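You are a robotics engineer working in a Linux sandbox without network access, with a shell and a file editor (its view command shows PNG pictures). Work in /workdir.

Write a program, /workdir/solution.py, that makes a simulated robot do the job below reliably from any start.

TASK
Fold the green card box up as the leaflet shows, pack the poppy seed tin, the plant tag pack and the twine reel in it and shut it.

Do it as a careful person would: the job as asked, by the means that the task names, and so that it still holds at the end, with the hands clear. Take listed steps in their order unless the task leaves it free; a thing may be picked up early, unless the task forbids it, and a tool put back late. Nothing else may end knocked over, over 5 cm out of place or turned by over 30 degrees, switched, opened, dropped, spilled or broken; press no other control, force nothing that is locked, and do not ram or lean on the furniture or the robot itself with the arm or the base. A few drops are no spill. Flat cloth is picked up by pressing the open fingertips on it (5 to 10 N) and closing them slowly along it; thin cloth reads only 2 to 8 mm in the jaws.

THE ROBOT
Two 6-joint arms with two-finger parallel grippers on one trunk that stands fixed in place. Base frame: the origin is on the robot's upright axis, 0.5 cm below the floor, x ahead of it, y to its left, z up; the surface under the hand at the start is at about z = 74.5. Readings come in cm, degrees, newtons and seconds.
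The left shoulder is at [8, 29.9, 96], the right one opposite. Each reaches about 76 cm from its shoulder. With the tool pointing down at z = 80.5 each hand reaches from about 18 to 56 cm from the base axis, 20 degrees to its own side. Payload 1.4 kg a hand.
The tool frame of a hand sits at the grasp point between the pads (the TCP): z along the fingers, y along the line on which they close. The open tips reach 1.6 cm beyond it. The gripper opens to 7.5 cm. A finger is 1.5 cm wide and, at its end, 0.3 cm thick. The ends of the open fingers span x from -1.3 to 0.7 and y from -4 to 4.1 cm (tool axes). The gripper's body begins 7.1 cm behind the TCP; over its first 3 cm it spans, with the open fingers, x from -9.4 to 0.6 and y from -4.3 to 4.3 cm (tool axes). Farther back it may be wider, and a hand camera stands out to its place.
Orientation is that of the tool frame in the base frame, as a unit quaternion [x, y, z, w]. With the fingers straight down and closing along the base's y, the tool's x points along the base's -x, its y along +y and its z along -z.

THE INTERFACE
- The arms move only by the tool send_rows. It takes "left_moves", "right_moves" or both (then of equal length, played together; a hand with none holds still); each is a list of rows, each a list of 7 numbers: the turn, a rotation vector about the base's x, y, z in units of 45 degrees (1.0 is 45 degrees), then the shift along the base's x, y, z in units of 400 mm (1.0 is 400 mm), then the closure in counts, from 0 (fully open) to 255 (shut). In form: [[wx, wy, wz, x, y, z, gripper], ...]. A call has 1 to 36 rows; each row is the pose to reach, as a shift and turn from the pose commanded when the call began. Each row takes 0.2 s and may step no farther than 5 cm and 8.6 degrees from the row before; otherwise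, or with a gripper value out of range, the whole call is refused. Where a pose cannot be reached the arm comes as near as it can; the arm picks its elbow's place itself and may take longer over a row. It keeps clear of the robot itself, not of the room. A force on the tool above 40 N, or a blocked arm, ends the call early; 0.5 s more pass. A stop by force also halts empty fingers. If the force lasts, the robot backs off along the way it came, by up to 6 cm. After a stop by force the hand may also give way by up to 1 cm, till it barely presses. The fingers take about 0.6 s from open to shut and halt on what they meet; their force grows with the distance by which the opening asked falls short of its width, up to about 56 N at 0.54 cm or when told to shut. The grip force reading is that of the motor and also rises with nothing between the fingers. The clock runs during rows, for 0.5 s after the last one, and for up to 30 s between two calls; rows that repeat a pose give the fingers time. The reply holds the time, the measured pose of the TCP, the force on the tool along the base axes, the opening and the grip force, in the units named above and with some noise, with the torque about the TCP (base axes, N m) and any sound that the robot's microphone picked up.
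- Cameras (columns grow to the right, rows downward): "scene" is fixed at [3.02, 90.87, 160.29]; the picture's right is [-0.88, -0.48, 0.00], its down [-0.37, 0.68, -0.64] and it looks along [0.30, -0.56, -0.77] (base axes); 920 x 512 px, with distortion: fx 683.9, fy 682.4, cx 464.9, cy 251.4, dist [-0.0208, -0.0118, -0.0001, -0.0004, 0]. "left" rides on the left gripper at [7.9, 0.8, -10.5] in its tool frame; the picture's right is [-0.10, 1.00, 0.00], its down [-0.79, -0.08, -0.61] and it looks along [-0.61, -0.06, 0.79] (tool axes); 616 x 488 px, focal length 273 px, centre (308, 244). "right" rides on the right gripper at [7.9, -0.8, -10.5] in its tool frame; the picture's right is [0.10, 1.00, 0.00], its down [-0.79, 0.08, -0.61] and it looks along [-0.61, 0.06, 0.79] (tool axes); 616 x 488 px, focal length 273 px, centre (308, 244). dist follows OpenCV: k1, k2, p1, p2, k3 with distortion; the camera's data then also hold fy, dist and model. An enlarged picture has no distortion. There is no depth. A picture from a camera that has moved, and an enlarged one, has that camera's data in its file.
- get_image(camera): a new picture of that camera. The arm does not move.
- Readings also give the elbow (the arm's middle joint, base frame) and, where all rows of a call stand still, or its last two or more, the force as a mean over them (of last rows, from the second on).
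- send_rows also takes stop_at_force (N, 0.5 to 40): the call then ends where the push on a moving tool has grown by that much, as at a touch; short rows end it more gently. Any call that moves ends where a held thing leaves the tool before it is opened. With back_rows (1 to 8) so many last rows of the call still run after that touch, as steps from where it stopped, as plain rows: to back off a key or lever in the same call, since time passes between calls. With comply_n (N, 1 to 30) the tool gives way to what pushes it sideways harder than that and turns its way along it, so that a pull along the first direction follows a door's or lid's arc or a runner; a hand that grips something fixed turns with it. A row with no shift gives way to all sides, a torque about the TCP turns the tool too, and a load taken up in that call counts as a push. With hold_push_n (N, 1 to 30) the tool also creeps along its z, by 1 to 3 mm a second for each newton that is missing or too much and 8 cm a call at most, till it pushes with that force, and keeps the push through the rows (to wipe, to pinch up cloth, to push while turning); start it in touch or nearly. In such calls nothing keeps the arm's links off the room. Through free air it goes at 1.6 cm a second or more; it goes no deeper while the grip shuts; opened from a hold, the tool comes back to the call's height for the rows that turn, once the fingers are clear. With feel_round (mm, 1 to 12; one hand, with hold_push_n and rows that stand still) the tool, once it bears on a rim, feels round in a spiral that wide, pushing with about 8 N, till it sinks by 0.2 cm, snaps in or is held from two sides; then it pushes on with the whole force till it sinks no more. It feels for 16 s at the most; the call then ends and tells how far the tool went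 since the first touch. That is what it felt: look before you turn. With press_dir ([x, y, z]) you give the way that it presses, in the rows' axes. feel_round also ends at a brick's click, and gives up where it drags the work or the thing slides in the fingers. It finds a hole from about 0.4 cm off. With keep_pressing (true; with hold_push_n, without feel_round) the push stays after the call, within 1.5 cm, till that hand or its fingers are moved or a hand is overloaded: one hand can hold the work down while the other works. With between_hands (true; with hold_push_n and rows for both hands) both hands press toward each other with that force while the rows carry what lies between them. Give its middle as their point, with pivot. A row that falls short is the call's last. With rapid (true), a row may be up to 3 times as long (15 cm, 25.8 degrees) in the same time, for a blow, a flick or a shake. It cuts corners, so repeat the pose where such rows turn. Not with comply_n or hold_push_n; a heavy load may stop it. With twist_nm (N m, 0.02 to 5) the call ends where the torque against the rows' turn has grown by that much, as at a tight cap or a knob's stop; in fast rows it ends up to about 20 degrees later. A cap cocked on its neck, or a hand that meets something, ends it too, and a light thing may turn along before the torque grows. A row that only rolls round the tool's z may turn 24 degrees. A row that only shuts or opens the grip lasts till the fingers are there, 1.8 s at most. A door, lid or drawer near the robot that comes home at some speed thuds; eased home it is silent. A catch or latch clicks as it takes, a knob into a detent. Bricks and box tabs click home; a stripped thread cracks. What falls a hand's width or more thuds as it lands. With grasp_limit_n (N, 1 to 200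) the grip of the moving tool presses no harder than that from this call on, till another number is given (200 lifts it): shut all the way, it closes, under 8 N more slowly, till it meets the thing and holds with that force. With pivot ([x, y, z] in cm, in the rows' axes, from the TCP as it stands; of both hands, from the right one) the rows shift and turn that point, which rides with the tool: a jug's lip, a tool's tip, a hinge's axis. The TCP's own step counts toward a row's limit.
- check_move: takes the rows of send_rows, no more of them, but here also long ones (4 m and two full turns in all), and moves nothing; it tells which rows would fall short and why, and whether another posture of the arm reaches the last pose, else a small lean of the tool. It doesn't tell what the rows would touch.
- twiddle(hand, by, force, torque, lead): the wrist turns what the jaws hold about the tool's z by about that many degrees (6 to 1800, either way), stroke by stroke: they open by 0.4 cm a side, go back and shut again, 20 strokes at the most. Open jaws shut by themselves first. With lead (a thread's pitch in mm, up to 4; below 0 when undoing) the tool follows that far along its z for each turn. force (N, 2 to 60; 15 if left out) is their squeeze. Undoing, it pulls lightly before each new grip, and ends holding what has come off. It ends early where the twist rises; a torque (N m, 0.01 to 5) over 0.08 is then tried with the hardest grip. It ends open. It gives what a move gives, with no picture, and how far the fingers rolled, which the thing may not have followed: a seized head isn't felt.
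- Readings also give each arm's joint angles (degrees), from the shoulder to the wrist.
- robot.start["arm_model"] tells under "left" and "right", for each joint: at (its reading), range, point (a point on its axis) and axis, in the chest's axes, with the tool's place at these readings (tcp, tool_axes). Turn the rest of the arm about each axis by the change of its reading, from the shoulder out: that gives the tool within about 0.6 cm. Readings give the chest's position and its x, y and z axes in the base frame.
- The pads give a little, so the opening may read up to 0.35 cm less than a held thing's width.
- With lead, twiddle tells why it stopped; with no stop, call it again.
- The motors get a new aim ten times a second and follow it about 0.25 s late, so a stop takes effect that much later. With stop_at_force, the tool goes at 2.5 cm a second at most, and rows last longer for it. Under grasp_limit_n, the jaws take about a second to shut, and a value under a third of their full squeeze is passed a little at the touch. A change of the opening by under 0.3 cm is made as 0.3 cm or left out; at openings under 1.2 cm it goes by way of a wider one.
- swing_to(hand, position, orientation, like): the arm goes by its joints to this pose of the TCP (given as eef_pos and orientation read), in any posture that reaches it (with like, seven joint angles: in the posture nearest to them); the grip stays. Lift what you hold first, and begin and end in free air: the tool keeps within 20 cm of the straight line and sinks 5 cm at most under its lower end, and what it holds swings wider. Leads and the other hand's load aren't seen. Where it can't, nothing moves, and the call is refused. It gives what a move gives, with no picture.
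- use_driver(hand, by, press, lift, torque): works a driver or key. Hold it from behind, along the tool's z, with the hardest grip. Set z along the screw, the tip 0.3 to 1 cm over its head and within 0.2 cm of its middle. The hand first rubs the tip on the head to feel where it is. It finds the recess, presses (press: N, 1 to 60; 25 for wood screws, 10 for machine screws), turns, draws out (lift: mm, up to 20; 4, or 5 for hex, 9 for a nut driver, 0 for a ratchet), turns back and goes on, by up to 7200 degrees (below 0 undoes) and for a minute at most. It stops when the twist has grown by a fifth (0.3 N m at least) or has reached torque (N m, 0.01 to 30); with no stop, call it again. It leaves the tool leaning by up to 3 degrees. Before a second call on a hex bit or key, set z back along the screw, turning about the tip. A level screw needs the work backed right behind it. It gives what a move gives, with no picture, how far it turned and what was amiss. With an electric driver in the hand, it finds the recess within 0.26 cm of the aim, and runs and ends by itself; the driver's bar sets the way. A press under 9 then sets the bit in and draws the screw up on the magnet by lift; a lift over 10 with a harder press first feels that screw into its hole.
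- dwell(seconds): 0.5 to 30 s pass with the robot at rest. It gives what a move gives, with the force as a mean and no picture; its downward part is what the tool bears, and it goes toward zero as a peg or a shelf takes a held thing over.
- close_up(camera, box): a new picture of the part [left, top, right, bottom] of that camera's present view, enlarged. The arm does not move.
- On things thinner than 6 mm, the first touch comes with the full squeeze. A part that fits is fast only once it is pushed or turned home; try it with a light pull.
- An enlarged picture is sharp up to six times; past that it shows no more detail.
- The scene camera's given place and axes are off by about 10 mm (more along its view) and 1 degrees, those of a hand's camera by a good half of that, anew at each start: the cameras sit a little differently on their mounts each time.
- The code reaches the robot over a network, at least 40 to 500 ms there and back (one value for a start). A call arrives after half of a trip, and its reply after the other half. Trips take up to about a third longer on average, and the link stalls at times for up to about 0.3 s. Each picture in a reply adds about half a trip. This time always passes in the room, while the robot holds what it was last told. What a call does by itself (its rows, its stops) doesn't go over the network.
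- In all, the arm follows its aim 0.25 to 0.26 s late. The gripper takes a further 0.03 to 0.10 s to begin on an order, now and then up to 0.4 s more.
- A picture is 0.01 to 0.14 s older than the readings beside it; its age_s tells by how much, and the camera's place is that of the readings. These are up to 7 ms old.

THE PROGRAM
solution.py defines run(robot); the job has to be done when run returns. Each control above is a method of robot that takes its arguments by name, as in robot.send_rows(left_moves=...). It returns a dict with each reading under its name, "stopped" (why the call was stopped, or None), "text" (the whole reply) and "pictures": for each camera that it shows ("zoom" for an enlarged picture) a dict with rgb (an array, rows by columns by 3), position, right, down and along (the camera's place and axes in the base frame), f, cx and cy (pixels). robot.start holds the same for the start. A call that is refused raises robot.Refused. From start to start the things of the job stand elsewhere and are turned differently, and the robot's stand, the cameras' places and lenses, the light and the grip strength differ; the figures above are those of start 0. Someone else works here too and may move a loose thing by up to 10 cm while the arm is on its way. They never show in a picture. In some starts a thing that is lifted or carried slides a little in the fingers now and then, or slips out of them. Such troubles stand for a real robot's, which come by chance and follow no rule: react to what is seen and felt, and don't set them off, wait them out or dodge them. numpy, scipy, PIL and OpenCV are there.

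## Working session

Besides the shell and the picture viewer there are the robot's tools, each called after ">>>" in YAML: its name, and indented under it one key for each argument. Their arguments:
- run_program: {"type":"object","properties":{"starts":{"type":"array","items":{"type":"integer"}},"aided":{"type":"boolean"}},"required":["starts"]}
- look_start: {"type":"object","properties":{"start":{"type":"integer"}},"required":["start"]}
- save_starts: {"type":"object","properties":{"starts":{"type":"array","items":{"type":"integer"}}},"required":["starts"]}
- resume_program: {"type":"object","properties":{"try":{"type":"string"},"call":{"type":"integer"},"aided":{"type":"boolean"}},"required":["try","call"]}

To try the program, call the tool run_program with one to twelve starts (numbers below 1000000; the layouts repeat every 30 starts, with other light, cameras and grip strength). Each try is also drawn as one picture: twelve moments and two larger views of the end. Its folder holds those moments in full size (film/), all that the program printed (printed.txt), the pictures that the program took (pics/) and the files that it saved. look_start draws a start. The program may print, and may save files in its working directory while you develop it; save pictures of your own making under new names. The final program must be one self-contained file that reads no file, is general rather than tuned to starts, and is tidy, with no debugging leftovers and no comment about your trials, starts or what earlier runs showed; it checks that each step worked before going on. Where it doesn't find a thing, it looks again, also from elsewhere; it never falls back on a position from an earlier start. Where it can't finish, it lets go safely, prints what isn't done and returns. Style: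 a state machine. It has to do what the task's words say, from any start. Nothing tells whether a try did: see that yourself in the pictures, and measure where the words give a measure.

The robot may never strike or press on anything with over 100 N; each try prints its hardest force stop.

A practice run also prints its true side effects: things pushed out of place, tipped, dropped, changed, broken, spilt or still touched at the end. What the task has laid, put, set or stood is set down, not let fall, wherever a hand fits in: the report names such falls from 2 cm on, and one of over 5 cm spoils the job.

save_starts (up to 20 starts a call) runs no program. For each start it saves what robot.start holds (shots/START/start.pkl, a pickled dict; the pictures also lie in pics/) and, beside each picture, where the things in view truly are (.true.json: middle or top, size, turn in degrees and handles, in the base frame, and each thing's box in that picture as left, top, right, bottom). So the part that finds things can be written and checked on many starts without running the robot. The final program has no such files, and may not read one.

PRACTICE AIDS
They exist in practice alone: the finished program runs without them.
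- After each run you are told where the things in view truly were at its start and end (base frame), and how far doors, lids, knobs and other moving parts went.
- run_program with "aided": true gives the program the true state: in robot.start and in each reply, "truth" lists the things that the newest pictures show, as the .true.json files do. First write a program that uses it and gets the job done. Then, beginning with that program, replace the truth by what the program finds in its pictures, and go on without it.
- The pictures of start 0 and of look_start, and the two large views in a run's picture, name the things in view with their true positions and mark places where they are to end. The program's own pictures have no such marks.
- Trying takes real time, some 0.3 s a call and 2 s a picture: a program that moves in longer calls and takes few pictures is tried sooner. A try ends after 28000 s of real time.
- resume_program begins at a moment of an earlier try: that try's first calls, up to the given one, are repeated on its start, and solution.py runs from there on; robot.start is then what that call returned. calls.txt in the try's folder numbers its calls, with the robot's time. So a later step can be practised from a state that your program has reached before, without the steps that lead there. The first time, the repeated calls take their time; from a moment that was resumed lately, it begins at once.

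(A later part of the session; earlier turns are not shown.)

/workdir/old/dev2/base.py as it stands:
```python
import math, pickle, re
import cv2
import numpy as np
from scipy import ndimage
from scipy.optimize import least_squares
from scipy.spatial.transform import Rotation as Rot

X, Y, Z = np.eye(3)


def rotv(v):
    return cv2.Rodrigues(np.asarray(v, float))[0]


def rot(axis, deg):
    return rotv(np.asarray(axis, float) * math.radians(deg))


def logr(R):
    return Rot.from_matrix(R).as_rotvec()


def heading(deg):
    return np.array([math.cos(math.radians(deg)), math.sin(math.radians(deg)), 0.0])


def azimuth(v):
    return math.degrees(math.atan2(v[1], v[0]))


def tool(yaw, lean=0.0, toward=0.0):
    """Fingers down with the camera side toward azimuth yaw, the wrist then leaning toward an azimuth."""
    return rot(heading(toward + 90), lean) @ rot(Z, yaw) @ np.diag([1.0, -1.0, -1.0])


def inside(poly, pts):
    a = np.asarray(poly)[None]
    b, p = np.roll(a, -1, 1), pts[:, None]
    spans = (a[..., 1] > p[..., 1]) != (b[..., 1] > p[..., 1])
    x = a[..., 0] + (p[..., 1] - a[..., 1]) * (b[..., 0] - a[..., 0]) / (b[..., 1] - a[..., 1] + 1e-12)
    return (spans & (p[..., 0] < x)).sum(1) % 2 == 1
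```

```bash
cd /workdir; cat dev/order.txt; wc -l dev/*.py; cat mk.py; cat dev/base.py dev/model.py
```

```text
base kin model see goods arm ops cal aid job
   109 dev/aid.py
   172 dev/arm.py
    48 dev/base.py
    26 dev/cal.py
    23 dev/cal1.py
    35 dev/cal2.py
    17 dev/cal3.py
    15 dev/cal4.py
    37 dev/clear.py
   109 dev/dry.py
    51 dev/dryall.py
    21 dev/e1.py
    44 dev/e2.py
    30 dev/fitcol.py
    22 dev/flapopt.py
    53 dev/flapsearch.py
    66 dev/flat.py
    88 dev/goods.py
    28 dev/gt.py
   237 dev/job.py
    44 dev/kin.py
    27 dev/layouts.py
    80 dev/model.py
   574 dev/ops.py
    26 dev/opt.py
     3 dev/rect.py
   223 dev/see.py
     9 dev/sub.py
    13 dev/t1.py
    13 dev/tips.py
    16 dev/top.py
    46 dev/vt.py
    14 dev/why.py
    24 dev/x1.py
    27 dev/x2.py
  2370 total
"""mk.py [until] [run step]: builds solution.py for practice"""
import os,sys,glob,pickle
until=sys.argv[1] if len(sys.argv)>1 else 'fin'; res=''
if len(sys.argv)>3:
    d=sorted(glob.glob('runs/'+sys.argv[2]+'*'))[-1]; b=pickle.load(open(d+'/saves.pkl','rb'))[sys.argv[3]]; res=b.hex(); print('try',d.split('/')[-1],'call',pickle.loads(b)['n'])
src=''.join(open('dev/%s.py'%n).read()+'\n' for n in open('dev/order.txt').read().split())
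open('solution.py','w').write(src+'\nUNTIL=%r\nRESUME=%r\nCHEAT=%r\n'%(until,res,bool(os.environ.get('CHEAT'))))
compile(src,'solution.py','exec')
import collections
import copy
import math
import re

import cv2
import numpy as np
from scipy import ndimage
from scipy.optimize import least_squares
from scipy.spatial import cKDTree
from scipy.spatial.transform import Rotation as Rot

X, Y, Z = np.eye(3)


def rotv(v):
    return cv2.Rodrigues(np.asarray(v, float))[0]


def rot(axis, deg):
    return rotv(np.asarray(axis, float) * math.radians(deg))


def logr(R):
    return Rot.from_matrix(R).as_rotvec()


def heading(deg):
    return np.array([math.cos(math.radians(deg)), math.sin(math.radians(deg)), 0.0])


def azimuth(v):
    return math.degrees(math.atan2(v[1], v[0]))


def tool(yaw, lean=0.0, toward=0.0):
    """Fingers down with the camera side toward azimuth yaw, the wrist then leaning toward an azimuth."""
    return rot(heading(toward + 90), lean) @ rot(Z, yaw) @ np.diag([1.0, -1.0, -1.0])


def inside(poly, pts):
    a = np.asarray(poly)[None]
    b, p = np.roll(a, -1, 1), pts[:, None]
    spans = (a[..., 1] > p[..., 1]) != (b[..., 1] > p[..., 1])
    x = a[..., 0] + (p[..., 1] - a[..., 1]) * (b[..., 0] - a[..., 0]) / (b[..., 1] - a[..., 1] + 1e-12)
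    return (spans & (p[..., 0] < x)).sum(1) % 2 == 1


HALF = 0.15
def mirror(poly):
    return [(u, -v) for u, v in poly][::-1]
def both(half):
    return half + mirror(half)
_SIDE = [(6.32, 9.66), (6.32, 14.39), (-6.32, 14.39), (-6.32, 9.66)]
_FEAR = [(-6.32, 10.01), (-6.32, 14.19), (-10.25, 14.19), (-12.23, 13.17), (-12.23, 10.01)]
_BEAR = [(11.7, 10.01), (11.7, 13.22), (9.7, 14.2), (6.32, 14.2), (6.32, 10.01)]
_WING = [(22.97, 9.24), (21.44, 13.17), (16.25, 13.17), (14.83, 12.49), (13.57, 11.71), (12.65, 10.87), (12.14, 10.01), (11.96, 9.24)]
# name: parent, a point of the crease, its axis, outline (counter-clockwise, in the flat blank)
PANELS = {
    "base": (None, None, None, both([(6.66, 9.66), (-6.66, 9.66)])),
    "side+": ("base", (0, 9.66), (1, 0), _SIDE),
    "side-": ("base", (0, -9.66), (-1, 0), mirror(_SIDE)),
    "fear+": ("side+", (-6.32, 0), (0, 1), _FEAR),
    "fear-": ("side-", (-6.32, 0), (0, 1), mirror(_FEAR)),
    "bear+": ("side+", (6.32, 0), (0, -1), _BEAR),
    "bear-": ("side-", (6.32, 0), (0, -1), mirror(_BEAR)),
    "front": ("base", (-6.66, 0), (0, 1), both([(-6.66, 9.8), (-11.36, 9.8)])),
    "top": ("front", (-11.36, 0), (0, 1), both([(-11.36, 9.38), (-12.04, 9.35)])),
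    "inner": ("top", (-12.04, 0), (0, 1), both([(-12.04, 9.35), (-16.41, 9.07), (-16.41, 7.04), (-16.71, 6.89), (-16.71, 3.74), (-16.41, 3.57)])),
    "back": ("base", (6.66, 0), (0, -1), both([(11.37, 9.66), (6.66, 9.66)])),
    "lid": ("back", (11.37, 0), (0, -1), both([(23.71, 9.24), (11.37, 9.24)])),
    "wing+": ("lid", (0, 9.24), (1, 0), _WING),
    "wing-": ("lid", (0, -9.24), (-1, 0), mirror(_WING)),
    "tuck": ("lid", (23.71, 0), (0, -1), both([(27.53, 7.61), (23.71, 8.75)])),
}
NAMES = list(PANELS)


def chain(name):
    return [name] + chain(PANELS[name][0]) if PANELS[name][0] else []


HANGS_ON = np.array([[crease in chain(name) for crease in NAMES] for name in NAMES])


class Box:
    """Pose of the base panel and the angle of every crease."""

    def __init__(self, R, p, angles=None):
        self.R, self.p = R, p
        self.angles = dict(angles or dict.fromkeys(PANELS, 0.0))

    def but(self, angles, keep="base"):
        """The box with some creases at other angles while one panel keeps its place."""
        shape = Box(np.eye(3), np.zeros(3), {**self.angles, **angles})
        (R0, p0), (R1, p1) = self.frame(keep), shape.frame(keep)
        return Box(R0 @ R1.T, p0 - R0 @ R1.T @ p1, shape.angles)

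    def moved(self, shift=0.0, turn=0.0):
        return Box(rot(Z, turn) @ self.R, self.p + shift, self.angles)

    def at(self, u, v, z=0.0):
        return self.p + self.R @ [u, v, z]

    def frame(self, name):
        """Turn and shift that take a point of the flat blank to where this panel has it."""
        parent, point, axis, _ = PANELS[name]
        if parent is None:
            return self.R, self.p
        R, p = self.frame(parent)
        turn, c = rot([*axis, 0], self.angles[name]), np.array([*point, 0.0])
        return R @ turn, p + R @ (c - turn @ c)

    def on(self, name, u, v, z=0.0):
        R, p = self.frame(name)
        return p + R @ [u, v, z]

    def surface(self, name):
        """Points all over a panel."""
        poly, (R, p) = np.array(PANELS[name][3]), self.frame(name)
        grid = np.stack(np.meshgrid(*(np.linspace(low + 0.01, high - 0.01, 2 + int(3 * (high - low))) for low, high in zip(poly.min(0), poly.max(0)))), -1).reshape(-1, 2)
        return p + grid[inside(poly, grid)] @ R[:, :2].T

    def creases(self):
        """Axis and a point of every panel's crease."""
        rows = [(self.frame(name)[0] @ [*axis, 0], self.on(name, *point)) if point else (Z, self.p) for name, (_, point, axis, _) in PANELS.items()]
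        return map(np.array, zip(*rows))
```

```bash
cd /workdir; cat dev/arm.py dev/aid.py dev/cal.py
```

```text
TIP = np.array([0.15, 0.0, 1.55])
LAG = np.array([0.2, 1.2, 0.8, 0.7, 0.65, 0.85])
SAG = np.array([0, 0, 0.4, -0.1, 0, 0])
STIFF = np.array([80.0, 80, 80, 10, 10, 10]) / 1.1
CAM_R = {h: Rot.from_matrix(np.array([[-0.0974 * s, 0.9952, 0], [-0.787, -0.0768 * s, -0.6122], [-0.6093, -0.0597 * s, 0.7907]]).T).as_matrix() for h, s in SIDE.items()}
CAM_P = {h: np.array([7.9, 0.785 * s, -10.39]) for h, s in SIDE.items()}
TIP_MARKS = np.array([[0.68, -3.85, 1.52], [0.68, 3.85, 1.52]])


def finger_surface():
    """Points on the finger whose pad faces -y, from the middle of the pad's end."""
    pts = []
    for depth in np.arange(0, 7.01, 0.2):
        back = np.interp(depth, [0, 2, 4, 6, 7], [-0.4, -1.6, -3.0, -6.0, -9.4])
        thick = np.interp(depth, [0, 2.5, 6.5], [0.28, 0.7, 2.5])
        for x in np.linspace(back, 0.6, 3 + int(2 * (0.6 - back))):
            pts += [(x - TIP[0], 0, -depth), (x - TIP[0], thick, -depth)]
    return np.array(pts)


FINGER = finger_surface()
HAND_HULL = np.vstack([np.mgrid[-9.4:0.7:1.25, -4.3:4.4:1.07, -7.1:-7].reshape(3, -1).T,  # the gripper's body and its camera
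                       np.mgrid[6.4:10.9:1.1, -2.2:2.3:1.1, -13.6:-9.1:1.1].reshape(3, -1).T]) - TIP


class Trouble(Exception):
    """A step cannot go on as planned."""


class Arm:
    def __init__(s, bot, h):
        s.bot, s.name, s.side = bot, h, SIDE[h]
        s.off, s.mount = np.zeros(6), np.zeros(6)
        s.cmd = (*s.measured(), 255 * max(0, 1 - s.opening() / 7.5))
        s.restart()

    def opening(s):
        return s.bot.last[s.name + "_opening"]

    def measured(s):
        r = s.bot.last
        return np.array(r[s.name + "_eef_pos"], float), Rot.from_quat(r[s.name + "_orientation"]).as_matrix()

    def restart(s):
        """Plan on from where the arm has got to."""
        s.aim, s.gap, s.way, s.force = s.q(), 7.5 * (1 - s.cmd[2] / 255), np.zeros(6), np.zeros(3)

    def q(s):
        return joints_of(s.bot.last, s.name)

    def tip(s, q=None):
        p, T = fk(s.name, (s.q() if q is None else q) + s.off)
        return p + T @ TIP, T

    def target(s):
        return s.tip(s.aim)

    def camera(s, q=None, off=None, mount=None):
        off = s.off if off is None else off
        m = s.mount if mount is None else mount
        p, T = fk(s.name, (s.q() if q is None else q) + off)
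        return T @ rotv(np.radians(m[:3])) @ CAM_R[s.name], p + T @ (CAM_P[s.name] + m[3:])

    def view(s):
        return View(s.bot.picture(s.name), *s.camera())

    def margin(s, p, T):
        q, m = ik(s.name, p - T @ TIP, T)
        return m if q is None else min(m, np.min(q - s.off - LOW), np.min(HIGH - q + s.off))

    def solve(s, p, T):
        if s.margin(p, T) < -2:
            raise Trouble(f"the {s.name} hand cannot reach {np.round(p)}")
        return ik(s.name, p - T @ TIP, T)[0] - s.off

    def plan(s, ways, step=2.5, turn=5.5):
        """Rows (joints, gap, force) through waypoints with p, R, gap, force; 'swing' goes by the joints."""
        q, gap, force, rows = s.aim, s.gap, s.force, []
        for w in ways:
            p, R = s.tip(q)
            p1, R1, gap1, force1 = w.get("p", p), w.get("R", R), w.get("gap", gap), np.array(w.get("force", force), float)
            rv, q1 = logr(R1 @ R.T), s.solve(p1, R1)
            n = max(w.get("n", 1), np.linalg.norm(p1 - p) / step, math.degrees(np.linalg.norm(rv)) / turn)
            if w.get("swing"):
                n = max(n / 1.3, np.abs(q1 - q).max() / 7, 1)
            n = math.ceil(n - 1e-6)
            for t in np.arange(1, n + 1) / n:
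                qt = q + (q1 - q) * t if w.get("swing") else s.solve(p + (p1 - p) * t, rotv(rv * t) @ R)
                rows.append((qt, gap + (gap1 - gap) * t, force + (force1 - force) * t))
                s.bot.planned(s, rows[-1], w)
            q, gap, force = q1, gap1, force1
        return rows

    def command(s, q, gap, force):
        """The pose to ask for so that the soft joints come to q and push with that force."""
        s.way = np.clip(s.way + (q - s.aim) / 0.15, -1, 1)
        s.aim, s.gap, s.force = q, gap, force
        p, T, points, axes = fk(s.name, q, True)
        torque = (axes * np.cross(p + T @ TIP - points, force)).sum(1) / 100
        asked = q - SAG + LAG * s.way + np.degrees(torque / STIFF)
        return (*fk(s.name, np.clip(asked, LOW + 0.5, HIGH - 0.5)), 255 * (1 - gap / 7.5))

    def shortfall(s, along, free):
        """The push that is missing to bring the fingertips to their target."""
        p, T, points, axes = fk(s.name, s.aim, True)
        J = np.cross(axes, p + T @ TIP - points)
        J, error = J @ along * free, (s.target()[0] - s.tip()[0]) @ along * free
        return np.linalg.solve((J.T / STIFF) @ J / 100 + 0.02 * np.eye(3), error)

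    def move(s, *ways, step=2.5, turn=5.5, **options):
        s.bot.play({s: s.plan(ways, step, turn)}, **options)


class Bot:
    def __init__(s, robot):
        s.robot, s.last, s.clicks = robot, robot.start, 0
        s.arms = s.left, s.right = Arm(s, "left"), Arm(s, "right")

    def planned(s, arm, row, way):
        pass

    def call(s, name, **args):
        return getattr(s.robot, name)(**args)

    def rows(s, steps):
        return {arm.name + "_moves": [[*map(float, logr(R @ arm.cmd[1].T) * 4 / math.pi), *map(float, (p - arm.cmd[0]) / 40), float(np.clip(grip, 0, 255))]
                                      for p, R, grip in (step[arm] for step in steps)] for arm in steps[0]}

    def cleared(s, steps):
        """The steps, bent outward where an arm would come too near the robot itself."""
        for _ in range(6):
            text = s.call("check_move", **s.rows(steps))["text"]
            short = {arm: [int(n) for rows in re.findall(arm.name + r" hand would fall short: row ([\d, ]*\d)", text) for n in rows.split(",")] for arm in steps[0]}
            if not any(short.values()):
                return steps
            for arm, rows in short.items():
                for i, step in enumerate(steps, 1):
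                    share = max([0] + [1 - abs(i - row) / 5 for row in rows])
                    step[arm] = (step[arm][0] + 0.6 * share * heading(35 * arm.side), *step[arm][1:])
        raise Trouble("the way is not free: " + text)

    def play(s, plans, rest=0, **options):
        """Send planned rows. Card that springs from between the fingers ends a call; the rest is then sent anew."""
        goals = [{arm: arm.command(*rows[min(i, len(rows) - 1)]) for arm, rows in plans.items()} for i in range(max(map(len, plans.values())) + rest)]
        while goals:
            steps, last = [], {arm: arm.cmd for arm in goals[0]}
            for goal in goals:
                change = {arm: (goal[arm][0] - p, logr(goal[arm][1] @ R.T), goal[arm][2] - grip) for arm, (p, R, grip) in last.items()}
                n = math.ceil(max(max(1, np.linalg.norm(dp) / 4.3, math.degrees(np.linalg.norm(dr)) / 8.2) for dp, dr, _ in change.values()) - 1e-6)
                for t in np.arange(1, n + 1) / n:
                    steps.append({arm: (last[arm][0] + dp * t, rotv(dr * t) @ last[arm][1], last[arm][2] + dg * t) for arm, (dp, dr, dg) in change.items()})
                last = goal
            part, goals = s.cleared(steps[:36]), steps[36:]
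            s.last = s.call("send_rows", **s.rows(part), **options)
            s.clicks += s.last["text"].count("click")
            for arm, cmd in part[-1].items():
                arm.cmd = cmd
            if s.last["stopped"]:
                row = re.search(r"row (\d+).*left the tool", s.last["stopped"])
                if row:
                    goals, options = [{arm: step.get(arm, arm.cmd) for arm in s.arms} for step in steps[min(int(row[1]), len(steps) - 1):]], {}
                for arm in s.arms:
                    arm.cmd = (*arm.measured(), arm.cmd[2])
                if not row:
                    raise Trouble(s.last["stopped"])

    def wait(s, seconds):
        s.last = s.call("dwell", seconds=seconds)
        s.clicks += s.last["text"].count("click")

    def picture(s, camera):
        return s.call("get_image", camera=camera)["pictures"][camera]
import pickle, builtins, time
TRUE = {'left side': 'side+', 'right side': 'side-', 'left front ear': 'fear+', 'right front ear': 'fear-', 'left back ear': 'bear+', 'right back ear': 'bear-', 'front wall': 'front', 'wall top': 'top', 'inner wall': 'inner', 'back wall': 'back', 'lid': 'lid', 'left lid wing': 'wing+', 'right lid wing': 'wing-', 'lid flap': 'tuck', 'tuck': 'tuck'}
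LOG = []; SEEN = {}; SAVES = {}; LOOKS = []; DRY = False
def print(*a):
    if not DRY:
        with open('notes.txt', 'a') as f: builtins.print(*a, file=f)
    if a and a[0] in ('FAIL', 'END'): builtins.print(*a)
def truth_box(truth):
    T = {t['name']: t for t in truth}
    if 'green card box' not in T: return None
    ref = {'left side': (0, 9.66), 'right side': (0, -9.66), 'front wall': (-6.66, 0), 'back wall': (6.66, 0)}
    A = [(0, 0)]; B = [T['green card box']['centre']]
    for k, v in ref.items():
        if 'green card box ' + k in T: A.append(v); B.append(T['green card box ' + k]['pivot'])
    A = np.array(A, float); B = np.array(B); a = A - A.mean(0); b = B[:, :2] - B[:, :2].mean(0)
    yaw = math.atan2((a[:, 0] * b[:, 1] - a[:, 1] * b[:, 0]).sum(), (a * b).sum()) if len(A) > 2 else math.radians(T['green card box']['yaw'] + 90)
    z = (B[:, 2].mean() + np.mean(T['green card box']['foot_top_z'])) / 2
    return Box(Rz(yaw), np.r_[B[:, :2].mean(0) - Rz(yaw)[:2, :2] @ A.mean(0), z], {**dict.fromkeys(PANELS, 0.), **{TRUE[t['name'][15:]]: t['now'] for t in truth if t['name'][15:] in TRUE}})
class DevBot(Bot):
    n = 0; truth = []; tag = ''; npic = 0
    def call(s, name, **args):
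        r = Bot.call(s, name, **args); s.n += 1
        if name == 'check_move':
            if 'short' in r['text']: print('CHECK', s.n, r['text'][:230])
            return r
        if r.get('truth'): s.truth = list({**{t['name']: t for t in s.truth}, **{t['name']: t for t in r['truth']}}.values())
        s.npic += name == 'get_image'
        LOG.append((s.n, name, s.tag, {k: v for k, v in r.items() if k != 'pictures'}, {c: {a: b for a, b in p.items() if a != 'rgb'} for c, p in (r.get('pictures') or {}).items()} if name == 'get_image' else {},
                    {a.name: dict(q=joints_of(r, a.name) if a.name + '_joint angles' in r else a.q(), aim=a.aim, off=a.off, mount=a.mount, gap=a.gap) for a in s.arms}))
        extra = [l for l in r.get('text', '').split('\n') if l and 'joints allow' not in l and not l.startswith(('time_s', 'left_', 'right_', 'chest'))]
        if extra and name in ('send_rows', 'dwell'): print('TEXT', s.n, str(extra).replace('; the commanded pose is now the measured one', '').replace('the held thing left the tool', 'left'))
        return r
    def angles(s):
        return {TRUE.get(t['name'][15:], t['name']): t['now'] for t in s.truth if 'now' in t}
class Dev(Moves):
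    shift = (np.eye(3), np.zeros(3))
    def note(s, tag, arm):
        if DRY: return
        p = s.box.R.T @ (arm.tip()[0] - s.box.p); e = s.box.R.T @ (arm.tip()[0] - arm.target()[0]); r = s.bot.last
        b = [t for t in s.bot.truth if t['name'] == 'green card box']
        now = {k: round(v) for k, v in s.bot.angles().items()}
        if b: now['box'] = (*b[0]['centre'][:2], b[0]['yaw'] + 90, b[0]['tilt'])
        ch = ['%s %s' % kv for kv in now.items() if SEEN.get(kv[0], 0) != kv[1]]; SEEN.update(now)
        print(s.bot.n, tag, arm.name[0], p.round(1), 'e', e.round(1), 'F', np.round(r[arm.name + '_ft_force']).astype(int), 'g', r[arm.name + '_opening'], *ch)
    def calnote(s, misfit):
        t = truth_box(s.bot.truth)
        if t: s.shift = s.box.R @ t.R.T, s.box.p - t.p
        print('CAL', round(misfit, 2), s.shift[1].round(2), round(azimuth(s.shift[0][:, 0]), 1), [np.r_[a.off, a.mount].round(1) for a in s.bot.arms])
    def see(s, views, pose):
        if DRY:
            s.box = s.box.but({k: 14 for sh in s.shapes for k in sh if 'side' in k and not s.box.angles[k]}); return True
        prior = s.box
        box, share = locate_box(views, s.box, pose, (0.3, 0.15) if s.calibrated else (3, 0.7), s.shapes)
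        t = truth_box(s.bot.truth); msg = ''; loose = {k for sh in s.shapes for k in sh}
        if t:
            t = Box(s.shift[0] @ t.R, t.p + s.shift[1], t.angles)
            msg = 'err %s %.1f %s' % ((box.p - t.p)[:2].round(1), azimuth((box.R @ t.R.T)[:, 0]), ' '.join('%s %.0f/%.0f' % (k, box.angles[k], t.angles[k]) for k in NAMES if k in loose or abs(box.angles[k] - t.angles[k]) > 5))
        LOOKS.append(dict(tag=s.bot.tag, npic=s.bot.npic, cams=[(v.R, v.p, v.f) for v in views], prior=vars(prior), true=t and vars(t), pose=pose, loose=s.shapes, cal=s.calibrated))
        print(s.bot.n, 'LOOK', len(LOOKS) - 1, '%.2f' % share, box.p[:2].round(1), round(azimuth(box.R[:, 0])), msg or ' '.join('%s %.0f' % (k, box.angles[k]) for k in NAMES if k in loose or abs(box.angles[k] - prior.angles[k]) > 5))
        if CHEAT and s.calibrated:
            s.box = Box(t.R, np.r_[t.p[:2], s.box.p[2]], {k: (v or .01) if box.angles[k] else 0. for k, v in t.angles.items()}); return True
        if share > .45: s.box = box
        return share > .45
    def goodnote(s, found):
        T = {t['name']: t for t in s.bot.truth}
        if not DRY: print(s.bot.n, 'GOODS', np.round(SCORES, 1), *['%s %s%s' % (n[-4:], (s.box.R.T @ (g.p - s.box.p))[:2].round(1), ' e%s' % (g.p - T[n]['centre'] - s.shift[1])[:2].round(1) if n in T else '') for n, g in found.items()])
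    def gripnote(s, arm, lean, take, put):
        print('GRIP', arm.name, lean, *['%.1f yaw %.0f' % (w[0], azimuth(w[1]['R'][:, 0])) for w in (take, put)], (s.box.R.T @ (put[1]['p'] - s.box.p)).round(1))
    def traynote(s):
        if s.bot.truth: print('TRAY', round(s.tray_y, 1), round(s.true_tray(), 1))
    def true_thing(s, name):
        t = [t for t in s.bot.truth if t['name'] == name]
        t = t[0] if t else dict(centre=[{'t': 57, 'po': 41, 'pl': 49}[name[:1 + (name[0] == 'p')]], s.tray_y, 0], size=[3.5 if 'tag' in name else 5] * 2, yaw=-90, foot_top_z=[s.box.p[2] + .25, 0])
        return np.r_[t['centre'][:2], t['foot_top_z'][0]] + s.shift[1], min(t['size'][:2]), t['yaw'] + 90 if 'tag' in name else None
    def true_tray(s):
        P = np.array([s.true_thing(n)[0][:2] for n in SLOTS]); return np.polyval(np.polyfit(*P.T, 1), P[:, 0].mean() + np.array([-13, 13])).max()
    def save(s, name, k):
        st = dict(name=name, n=s.bot.n, clicks=s.bot.clicks, box=s.box and vars(s.box), holder=s.holder and s.holder.name, extra={k: v for k, v in vars(s).items() if k not in ('bot', 'box', 'holder', 'left', 'right')},
                  arms={a.name: {k: v for k, v in vars(a).items() if k != 'bot'} for a in s.bot.arms}, truth=s.bot.truth, last={k: v for k, v in s.bot.last.items() if k != 'pictures'})
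        SAVES[name + (str(k) if k > 1 else '')] = pickle.dumps(st); s.bot.tag = name; print('==', name, k, s.bot.n, 't', s.bot.last.get('time_s'))
    def load(s, st):
        s.box = Box(**st['box']); s.bot.n = st['n']; s.bot.clicks = st['clicks']; s.bot.truth = st['truth']; vars(s).update(st['extra']); s.holder = st['holder'] and getattr(s, st['holder'])
        for a in s.bot.arms: vars(a).update(st['arms'][a.name])
def run(robot):
    np.set_printoptions(suppress=True, linewidth=200)
    if RESUME:
        st = pickle.loads(bytes.fromhex(RESUME)); robot.start = {**st['last'], **robot.start}
        s = Job(DevBot(robot)); s.load(st); state = getattr(s, st['name'])
    else:
        s = Job(DevBot(robot)); s.bot.truth = robot.start.get('truth', []); state = s.find_blank
    if DRY: state = DRY(s)
    tries = {}
    try:
        while state:
            name = state.__name__; tries[name] = tries.get(name, 0) + 1
            s.save(name, tries[name])
            if name == UNTIL: break
            if tries[name] > {'place_blank': 14, 'recover': 8}.get(name, 5): print('FAIL', name); break
            try:
                state = state()
            except (Trouble, robot.Refused) as e:
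                if DRY: raise
                print('FAIL', name, s.bot.n, repr(e)[:200])
                if name != 'recover': s.interrupted = name
                state = s.recover
        print('END', {k: v for k, v in tries.items() if v > 2 or k == 'recover'}, name)
    finally:
        if not DRY:
            for n, d in (('log', LOG), ('saves', SAVES), ('looks', LOOKS)): pickle.dump(d, open(n + '.pkl', 'wb'))
CALIBRATION_POSES = [((2, 7, 9), (180, 40, 90)), ((-3, 2, 8), (130, 15, 150)), ((4, -2, 9), (215, 12, 215)), ((0, 12, 8), (180, 0, 90))]


def calibrate(sightings, box):
    """Set the arms' joint offsets and camera mounts from sightings of the flat blank; returns the blank and the misfit.

    A sighting holds the joint angles, the view as fitted to the blank, and the point it fixes best, in the camera's axes."""
    tips = {arm: finger_tips([view for _, view, _ in seen]) for arm, seen in sightings.items()}

    def misfit(x):
        turn, out = rot(Z, x[24]), []
        for arm, y in zip(sightings, (x[:12], x[12:24])):
            out += [y[:6] / 1.2, y[6:9] / 0.5, y[9:] / 0.6]
            for q, view, ahead in sightings[arm]:
                R, p = arm.camera(q, y[:6], y[6:])
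                out += [np.degrees(logr(turn @ view.R @ R.T)) / 0.3,
                        (x[25:] + turn @ (view.p + view.R @ ahead - box.p) - p - R @ ahead) / (0.1 + 0.004 * np.linalg.norm(ahead))]
            d = (TIP_MARKS - CAM_P[arm.name] - y[9:]) @ (rotv(np.radians(y[6:9])) @ CAM_R[arm.name])
            out.append((d[:, :2] / d[:, 2:] * view.f + view.centre + 0.5 - tips[arm]).ravel() / 0.5)
        return np.concatenate(out)
    fit = least_squares(misfit, np.r_[np.zeros(25), box.p], loss="soft_l1", f_scale=2.5)
    for arm, y in zip(sightings, (fit.x[:12], fit.x[12:24])):
        arm.off, arm.mount = y[:6], y[6:]
    return box.moved(fit.x[25:] - box.p, fit.x[24]), np.mean(fit.fun ** 2)
```

```bash
cd /workdir; cat dev/job.py
```

```text
# ---------------------------------------------------------------- the job

SLOTS = {TIN: (2.6, 4.4), PACK: (-2.3, 0.0), REEL: (2.6, -4.2)}
LID_OPEN = {"back": 49, "lid": 42}


class Job(Dev):
    """The states of the job. Each returns the state to go on with: the next one only once its step is seen to be done."""

    def __init__(s, bot):
        super().__init__(bot)
        s.tray, s.tray_y, s.interrupted = None, None, None

    def reached(s, panel, angle):
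        """Whether a crease stands at this angle; from now on each look measures it afresh."""
        s.shapes = [{panel: 2}]
        return s.box.angles[panel] > angle

    def find_blank(s):
        views = [View(s.bot.picture(camera)) for camera in ("scene", "left", "right")]
        s.box = search_box(views, Box(np.eye(3), np.array([0, 0, 74.5])))
        s.look(s.left)
        return s.find_tray

    def find_tray(s):
        """The goods lie in a row on the tray; the work keeps to the left of that row."""
        s.goods = {}
        for name in (REEL, TIN):
            if name not in s.goods:
                s.spot(name, [s.box.p - 27 * Y, s.box.p - 40 * Y])
        reel, tin = s.goods[REEL].p, s.goods[TIN].p
        s.tray = (reel + tin) / 2
        s.tray_y = s.tray[1] + min(0.76 * abs(reel[1] - tin[1]), 1.6)
        s.traynote()
        return s.place_blank

    def place_blank(s):
        turn, place = -azimuth(s.box.R[:, 0]), np.array([36.5, s.tray_y + 23.8])
        if abs(turn) > 35:
            place = np.array([38, s.tray_y + 25])
        off = np.linalg.norm(place - s.box.p[:2])
        if s.calibrated and off < 1.6 and abs(turn) < 4 and s.box.p[1] > place[1] - 0.8:
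            return s.right_side
        if not s.calibrated and off < 2.5 and abs(turn) < 8:
            return s.calibrate
        if np.linalg.norm(s.box.p[:2] - [6, -30]) > 67 and off > 2:
            s.aside(s.right)
            s.drag([s.left], place, 0)
        else:
            s.drag([s.left, s.right], place, np.clip(turn, -40, 40))
        s.aside(s.right)
        s.look(s.left)
        return s.place_blank

    def calibrate(s):
        sightings = {arm: [] for arm in s.bot.arms}

        def sight(arm, near):
            _, (view,), fitting, sought = fit_box([arm.view()], s.box, (0.001,) * 4, None, (3, 2), (40, 30, 20, 12, 8, 5, 3, 3, 3))
            if fitting > max(30, 0.3 * sought):
                sightings[arm].append((arm.q(), view, 14 * Z if near else view.R.T @ (s.box.p - view.p)))
        for arm in s.bot.arms:
            s.aim(arm, s.box.p)
            sight(arm, False)
            for (u, v, z), posture in CALIBRATION_POSES:
                inward = heading(azimuth([6 - s.box.p[0], 30 * arm.side - s.box.p[1]]))
                way, = s.within_reach(arm, lambda extra: [dict(p=s.box.at(u, v * arm.side, z) + inward * extra / 4, R=s.T(arm, *posture, extra), gap=7.5)], 46)
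                arm.move(*s.travel(arm, way), rest=1)
                sight(arm, True)
            s.aside(arm)
            sight(arm, False)
        if min(map(len, sightings.values())) < 4:
            return s.find_blank
        s.box, misfit = calibrate(sightings, s.box)
        s.calibrated = misfit < 4
        s.calnote(misfit)
        s.look(s.left)
        return s.find_tray

    def raise_side(s, arm):
        """Prise a side's edge off the table and fold the side up."""
        panel = sided("side", arm.side)
        for _ in range(3):
            if s.box.angles[panel] < 8:
                s.prise_side(arm)
        if s.box.angles[panel] >= 8:
            s.fold_side(arm)

    def right_side(s):
        if s.reached("side-", 70):
            return s.left_side
        s.hold(s.left, 1.5, 3, (160, 26, 97), 24, (0, -5))
        s.raise_side(s.right)
        return s.right_side

    def left_side(s):
        if s.reached("side+", 70):
            return s.left_front_ear
        s.hold(s.right, 1.5, 2.5, (170, 32, 96), 24, (0, 5))
        s.raise_side(s.left)
        return s.left_side

    def left_front_ear(s):
        if s.reached("fear+", 55):
            return s.right_front_ear
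        s.slide(s.left, (42.5, s.tray_y + 20.5), 0)
        s.hold(s.right, 1.5, 2.5, (170, 32, 96), 24, (0, 5))
        s.fold_front_ear(s.left)
        return s.left_front_ear

    def right_front_ear(s):
        if s.reached("fear-", 55):
            return s.front_crease
        s.hold(s.left, 2.0, 4.0, (168, 24, 82), 27, (-7, 0))
        s.fold_front_ear(s.right)
        return s.right_front_ear

    def front_crease(s):
        if s.reached("front", 15):
            return s.front_wall
        s.let_go(s.left)
        s.tilt_front(s.left)
        return s.front_crease

    def front_wall(s):
        s.shapes = [{"front": 52, "top": 52, "inner": 60}, {"front": 45, "top": 10, "inner": 5}]
        if s.box.angles["front"] < 75:
            s.hold(s.left, 4.5, 8.3, (173, 7, 263), 22, (-3, 0), 7.5)
            s.bot.clicks = 0
            s.roll_front(s.right)
        elif s.bot.clicks >= 2 or DRY:
            s.box = s.box.but({"front": 89.5, "top": 90, "inner": 90})
            return s.left_back_ear
        else:
            s.hold(s.left, 3.5, 5.5, (173, 20, 90), 12)
        s.lock_front(s.right)
        s.right.move(dict(p=s.box.at(-4, -12, 8)))
        s.aside(s.right)
        s.look(s.left)
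        return s.front_wall

    def left_back_ear(s):
        if s.reached("bear+", 78):
            return s.right_back_ear
        s.slide(s.left, (35, s.tray_y + 21), 0)
        s.hold(s.right, -2.5, 4, (180, 28, 90), 10)
        s.fold_back_ear(s.left)
        return s.left_back_ear

    def right_back_ear(s):
        if s.reached("bear-", 78):
            return s.back_wall
        s.hold(s.left, -2.5, 4, (180, 28, 90), 10)
        s.fold_back_ear(s.right)
        return s.right_back_ear

    def back_wall(s):
        if s.reached("back", 25):
            return s.left_wing
        s.let_go(s.left)
        s.tilt_back(s.left)
        return s.back_wall

    def left_wing(s):
        if s.reached("wing+", 80):
            return s.right_wing
        s.slide(s.left, (31.5, max(9, s.tray_y + 20)), 16)
        s.fold_flap(s.left, "wing+", (19.8, 11.2), -1, 157, 12, -50, 3 * Y)
        return s.left_wing

    def right_wing(s):
        if s.reached("wing-", 80):
            return s.lid_flap
        s.slide(s.left, (32.5, max(16, s.tray_y + 21)), -42)
        s.fold_flap(s.left, "wing-", (19.8, -11.2), 1, 157, -10, 0)
        return s.right_wing

    def lid_flap(s):
        if s.reached("tuck", 55):
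            return s.pack_tin
        s.slide(s.left, (32.5, max(16, s.tray_y + 21)), -44)
        s.fold_flap(s.right, "tuck", (25.5, -4.5), 1, 130, -24, 8, sink=8)
        return s.lid_flap

    def packed(s, name):
        """Whether one of the goods is seen to lie in the box; if not, it is put there."""
        s.shapes = []
        s.slide(s.left, (38, max(10, s.tray_y + 19.5)), 0, 3)
        known = [s.goods[name].p] if name in s.goods else []
        if s.leeway(s.spot(name, known + [s.tray, s.box.p, s.box.at(0, -13), s.box.at(-10, 0)])) > 0:
            return True
        there = s.free_place(name, SLOTS[name])
        arm, take, put = s.grips(name, there)
        s.pick_up(arm, name, take)
        s.put_down(arm, name, put)
        s.goods[name] = there
        s.aside(s.right)
        s.look(s.left)
        return False

    def pack_tin(s):
        return s.pack_tags if s.packed(TIN) else s.pack_tin

    def pack_tags(s):
        return s.pack_reel if s.packed(PACK) else s.pack_tags

    def pack_reel(s):
        return s.shut_lid if s.packed(REEL) else s.pack_reel

    def lid_turn(s):
        """How far the lid has come round from lying open: 180 degrees when it is shut."""
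        return s.box.angles["back"] + s.box.angles["lid"]

    def shut_lid(s):
        s.shapes = [LID_OPEN, {"back": 88, "lid": 80}]
        if s.lid_turn() > 174:
            return s.finish
        s.slide(s.left, (38.5, max(10, s.tray_y + 20)), 0, 3)
        s.bring_lid_over(s.left)
        s.tuck_in(s.left)
        for force in (10, 14, 18):
            if force == 10 or s.lid_turn() < 174:
                s.press_lid(s.left, force)
        s.look(s.left)
        return s.shut_lid

    def recover(s):
        """Get the hands free and see how things stand, then take the interrupted step up again."""
        s.release()
        if s.interrupted != "find_blank":
            s.aside(s.right)
            s.look(s.left)
        return getattr(s, s.interrupted)

    def finish(s):
        s.park(s.left)
        s.park(s.right)
```

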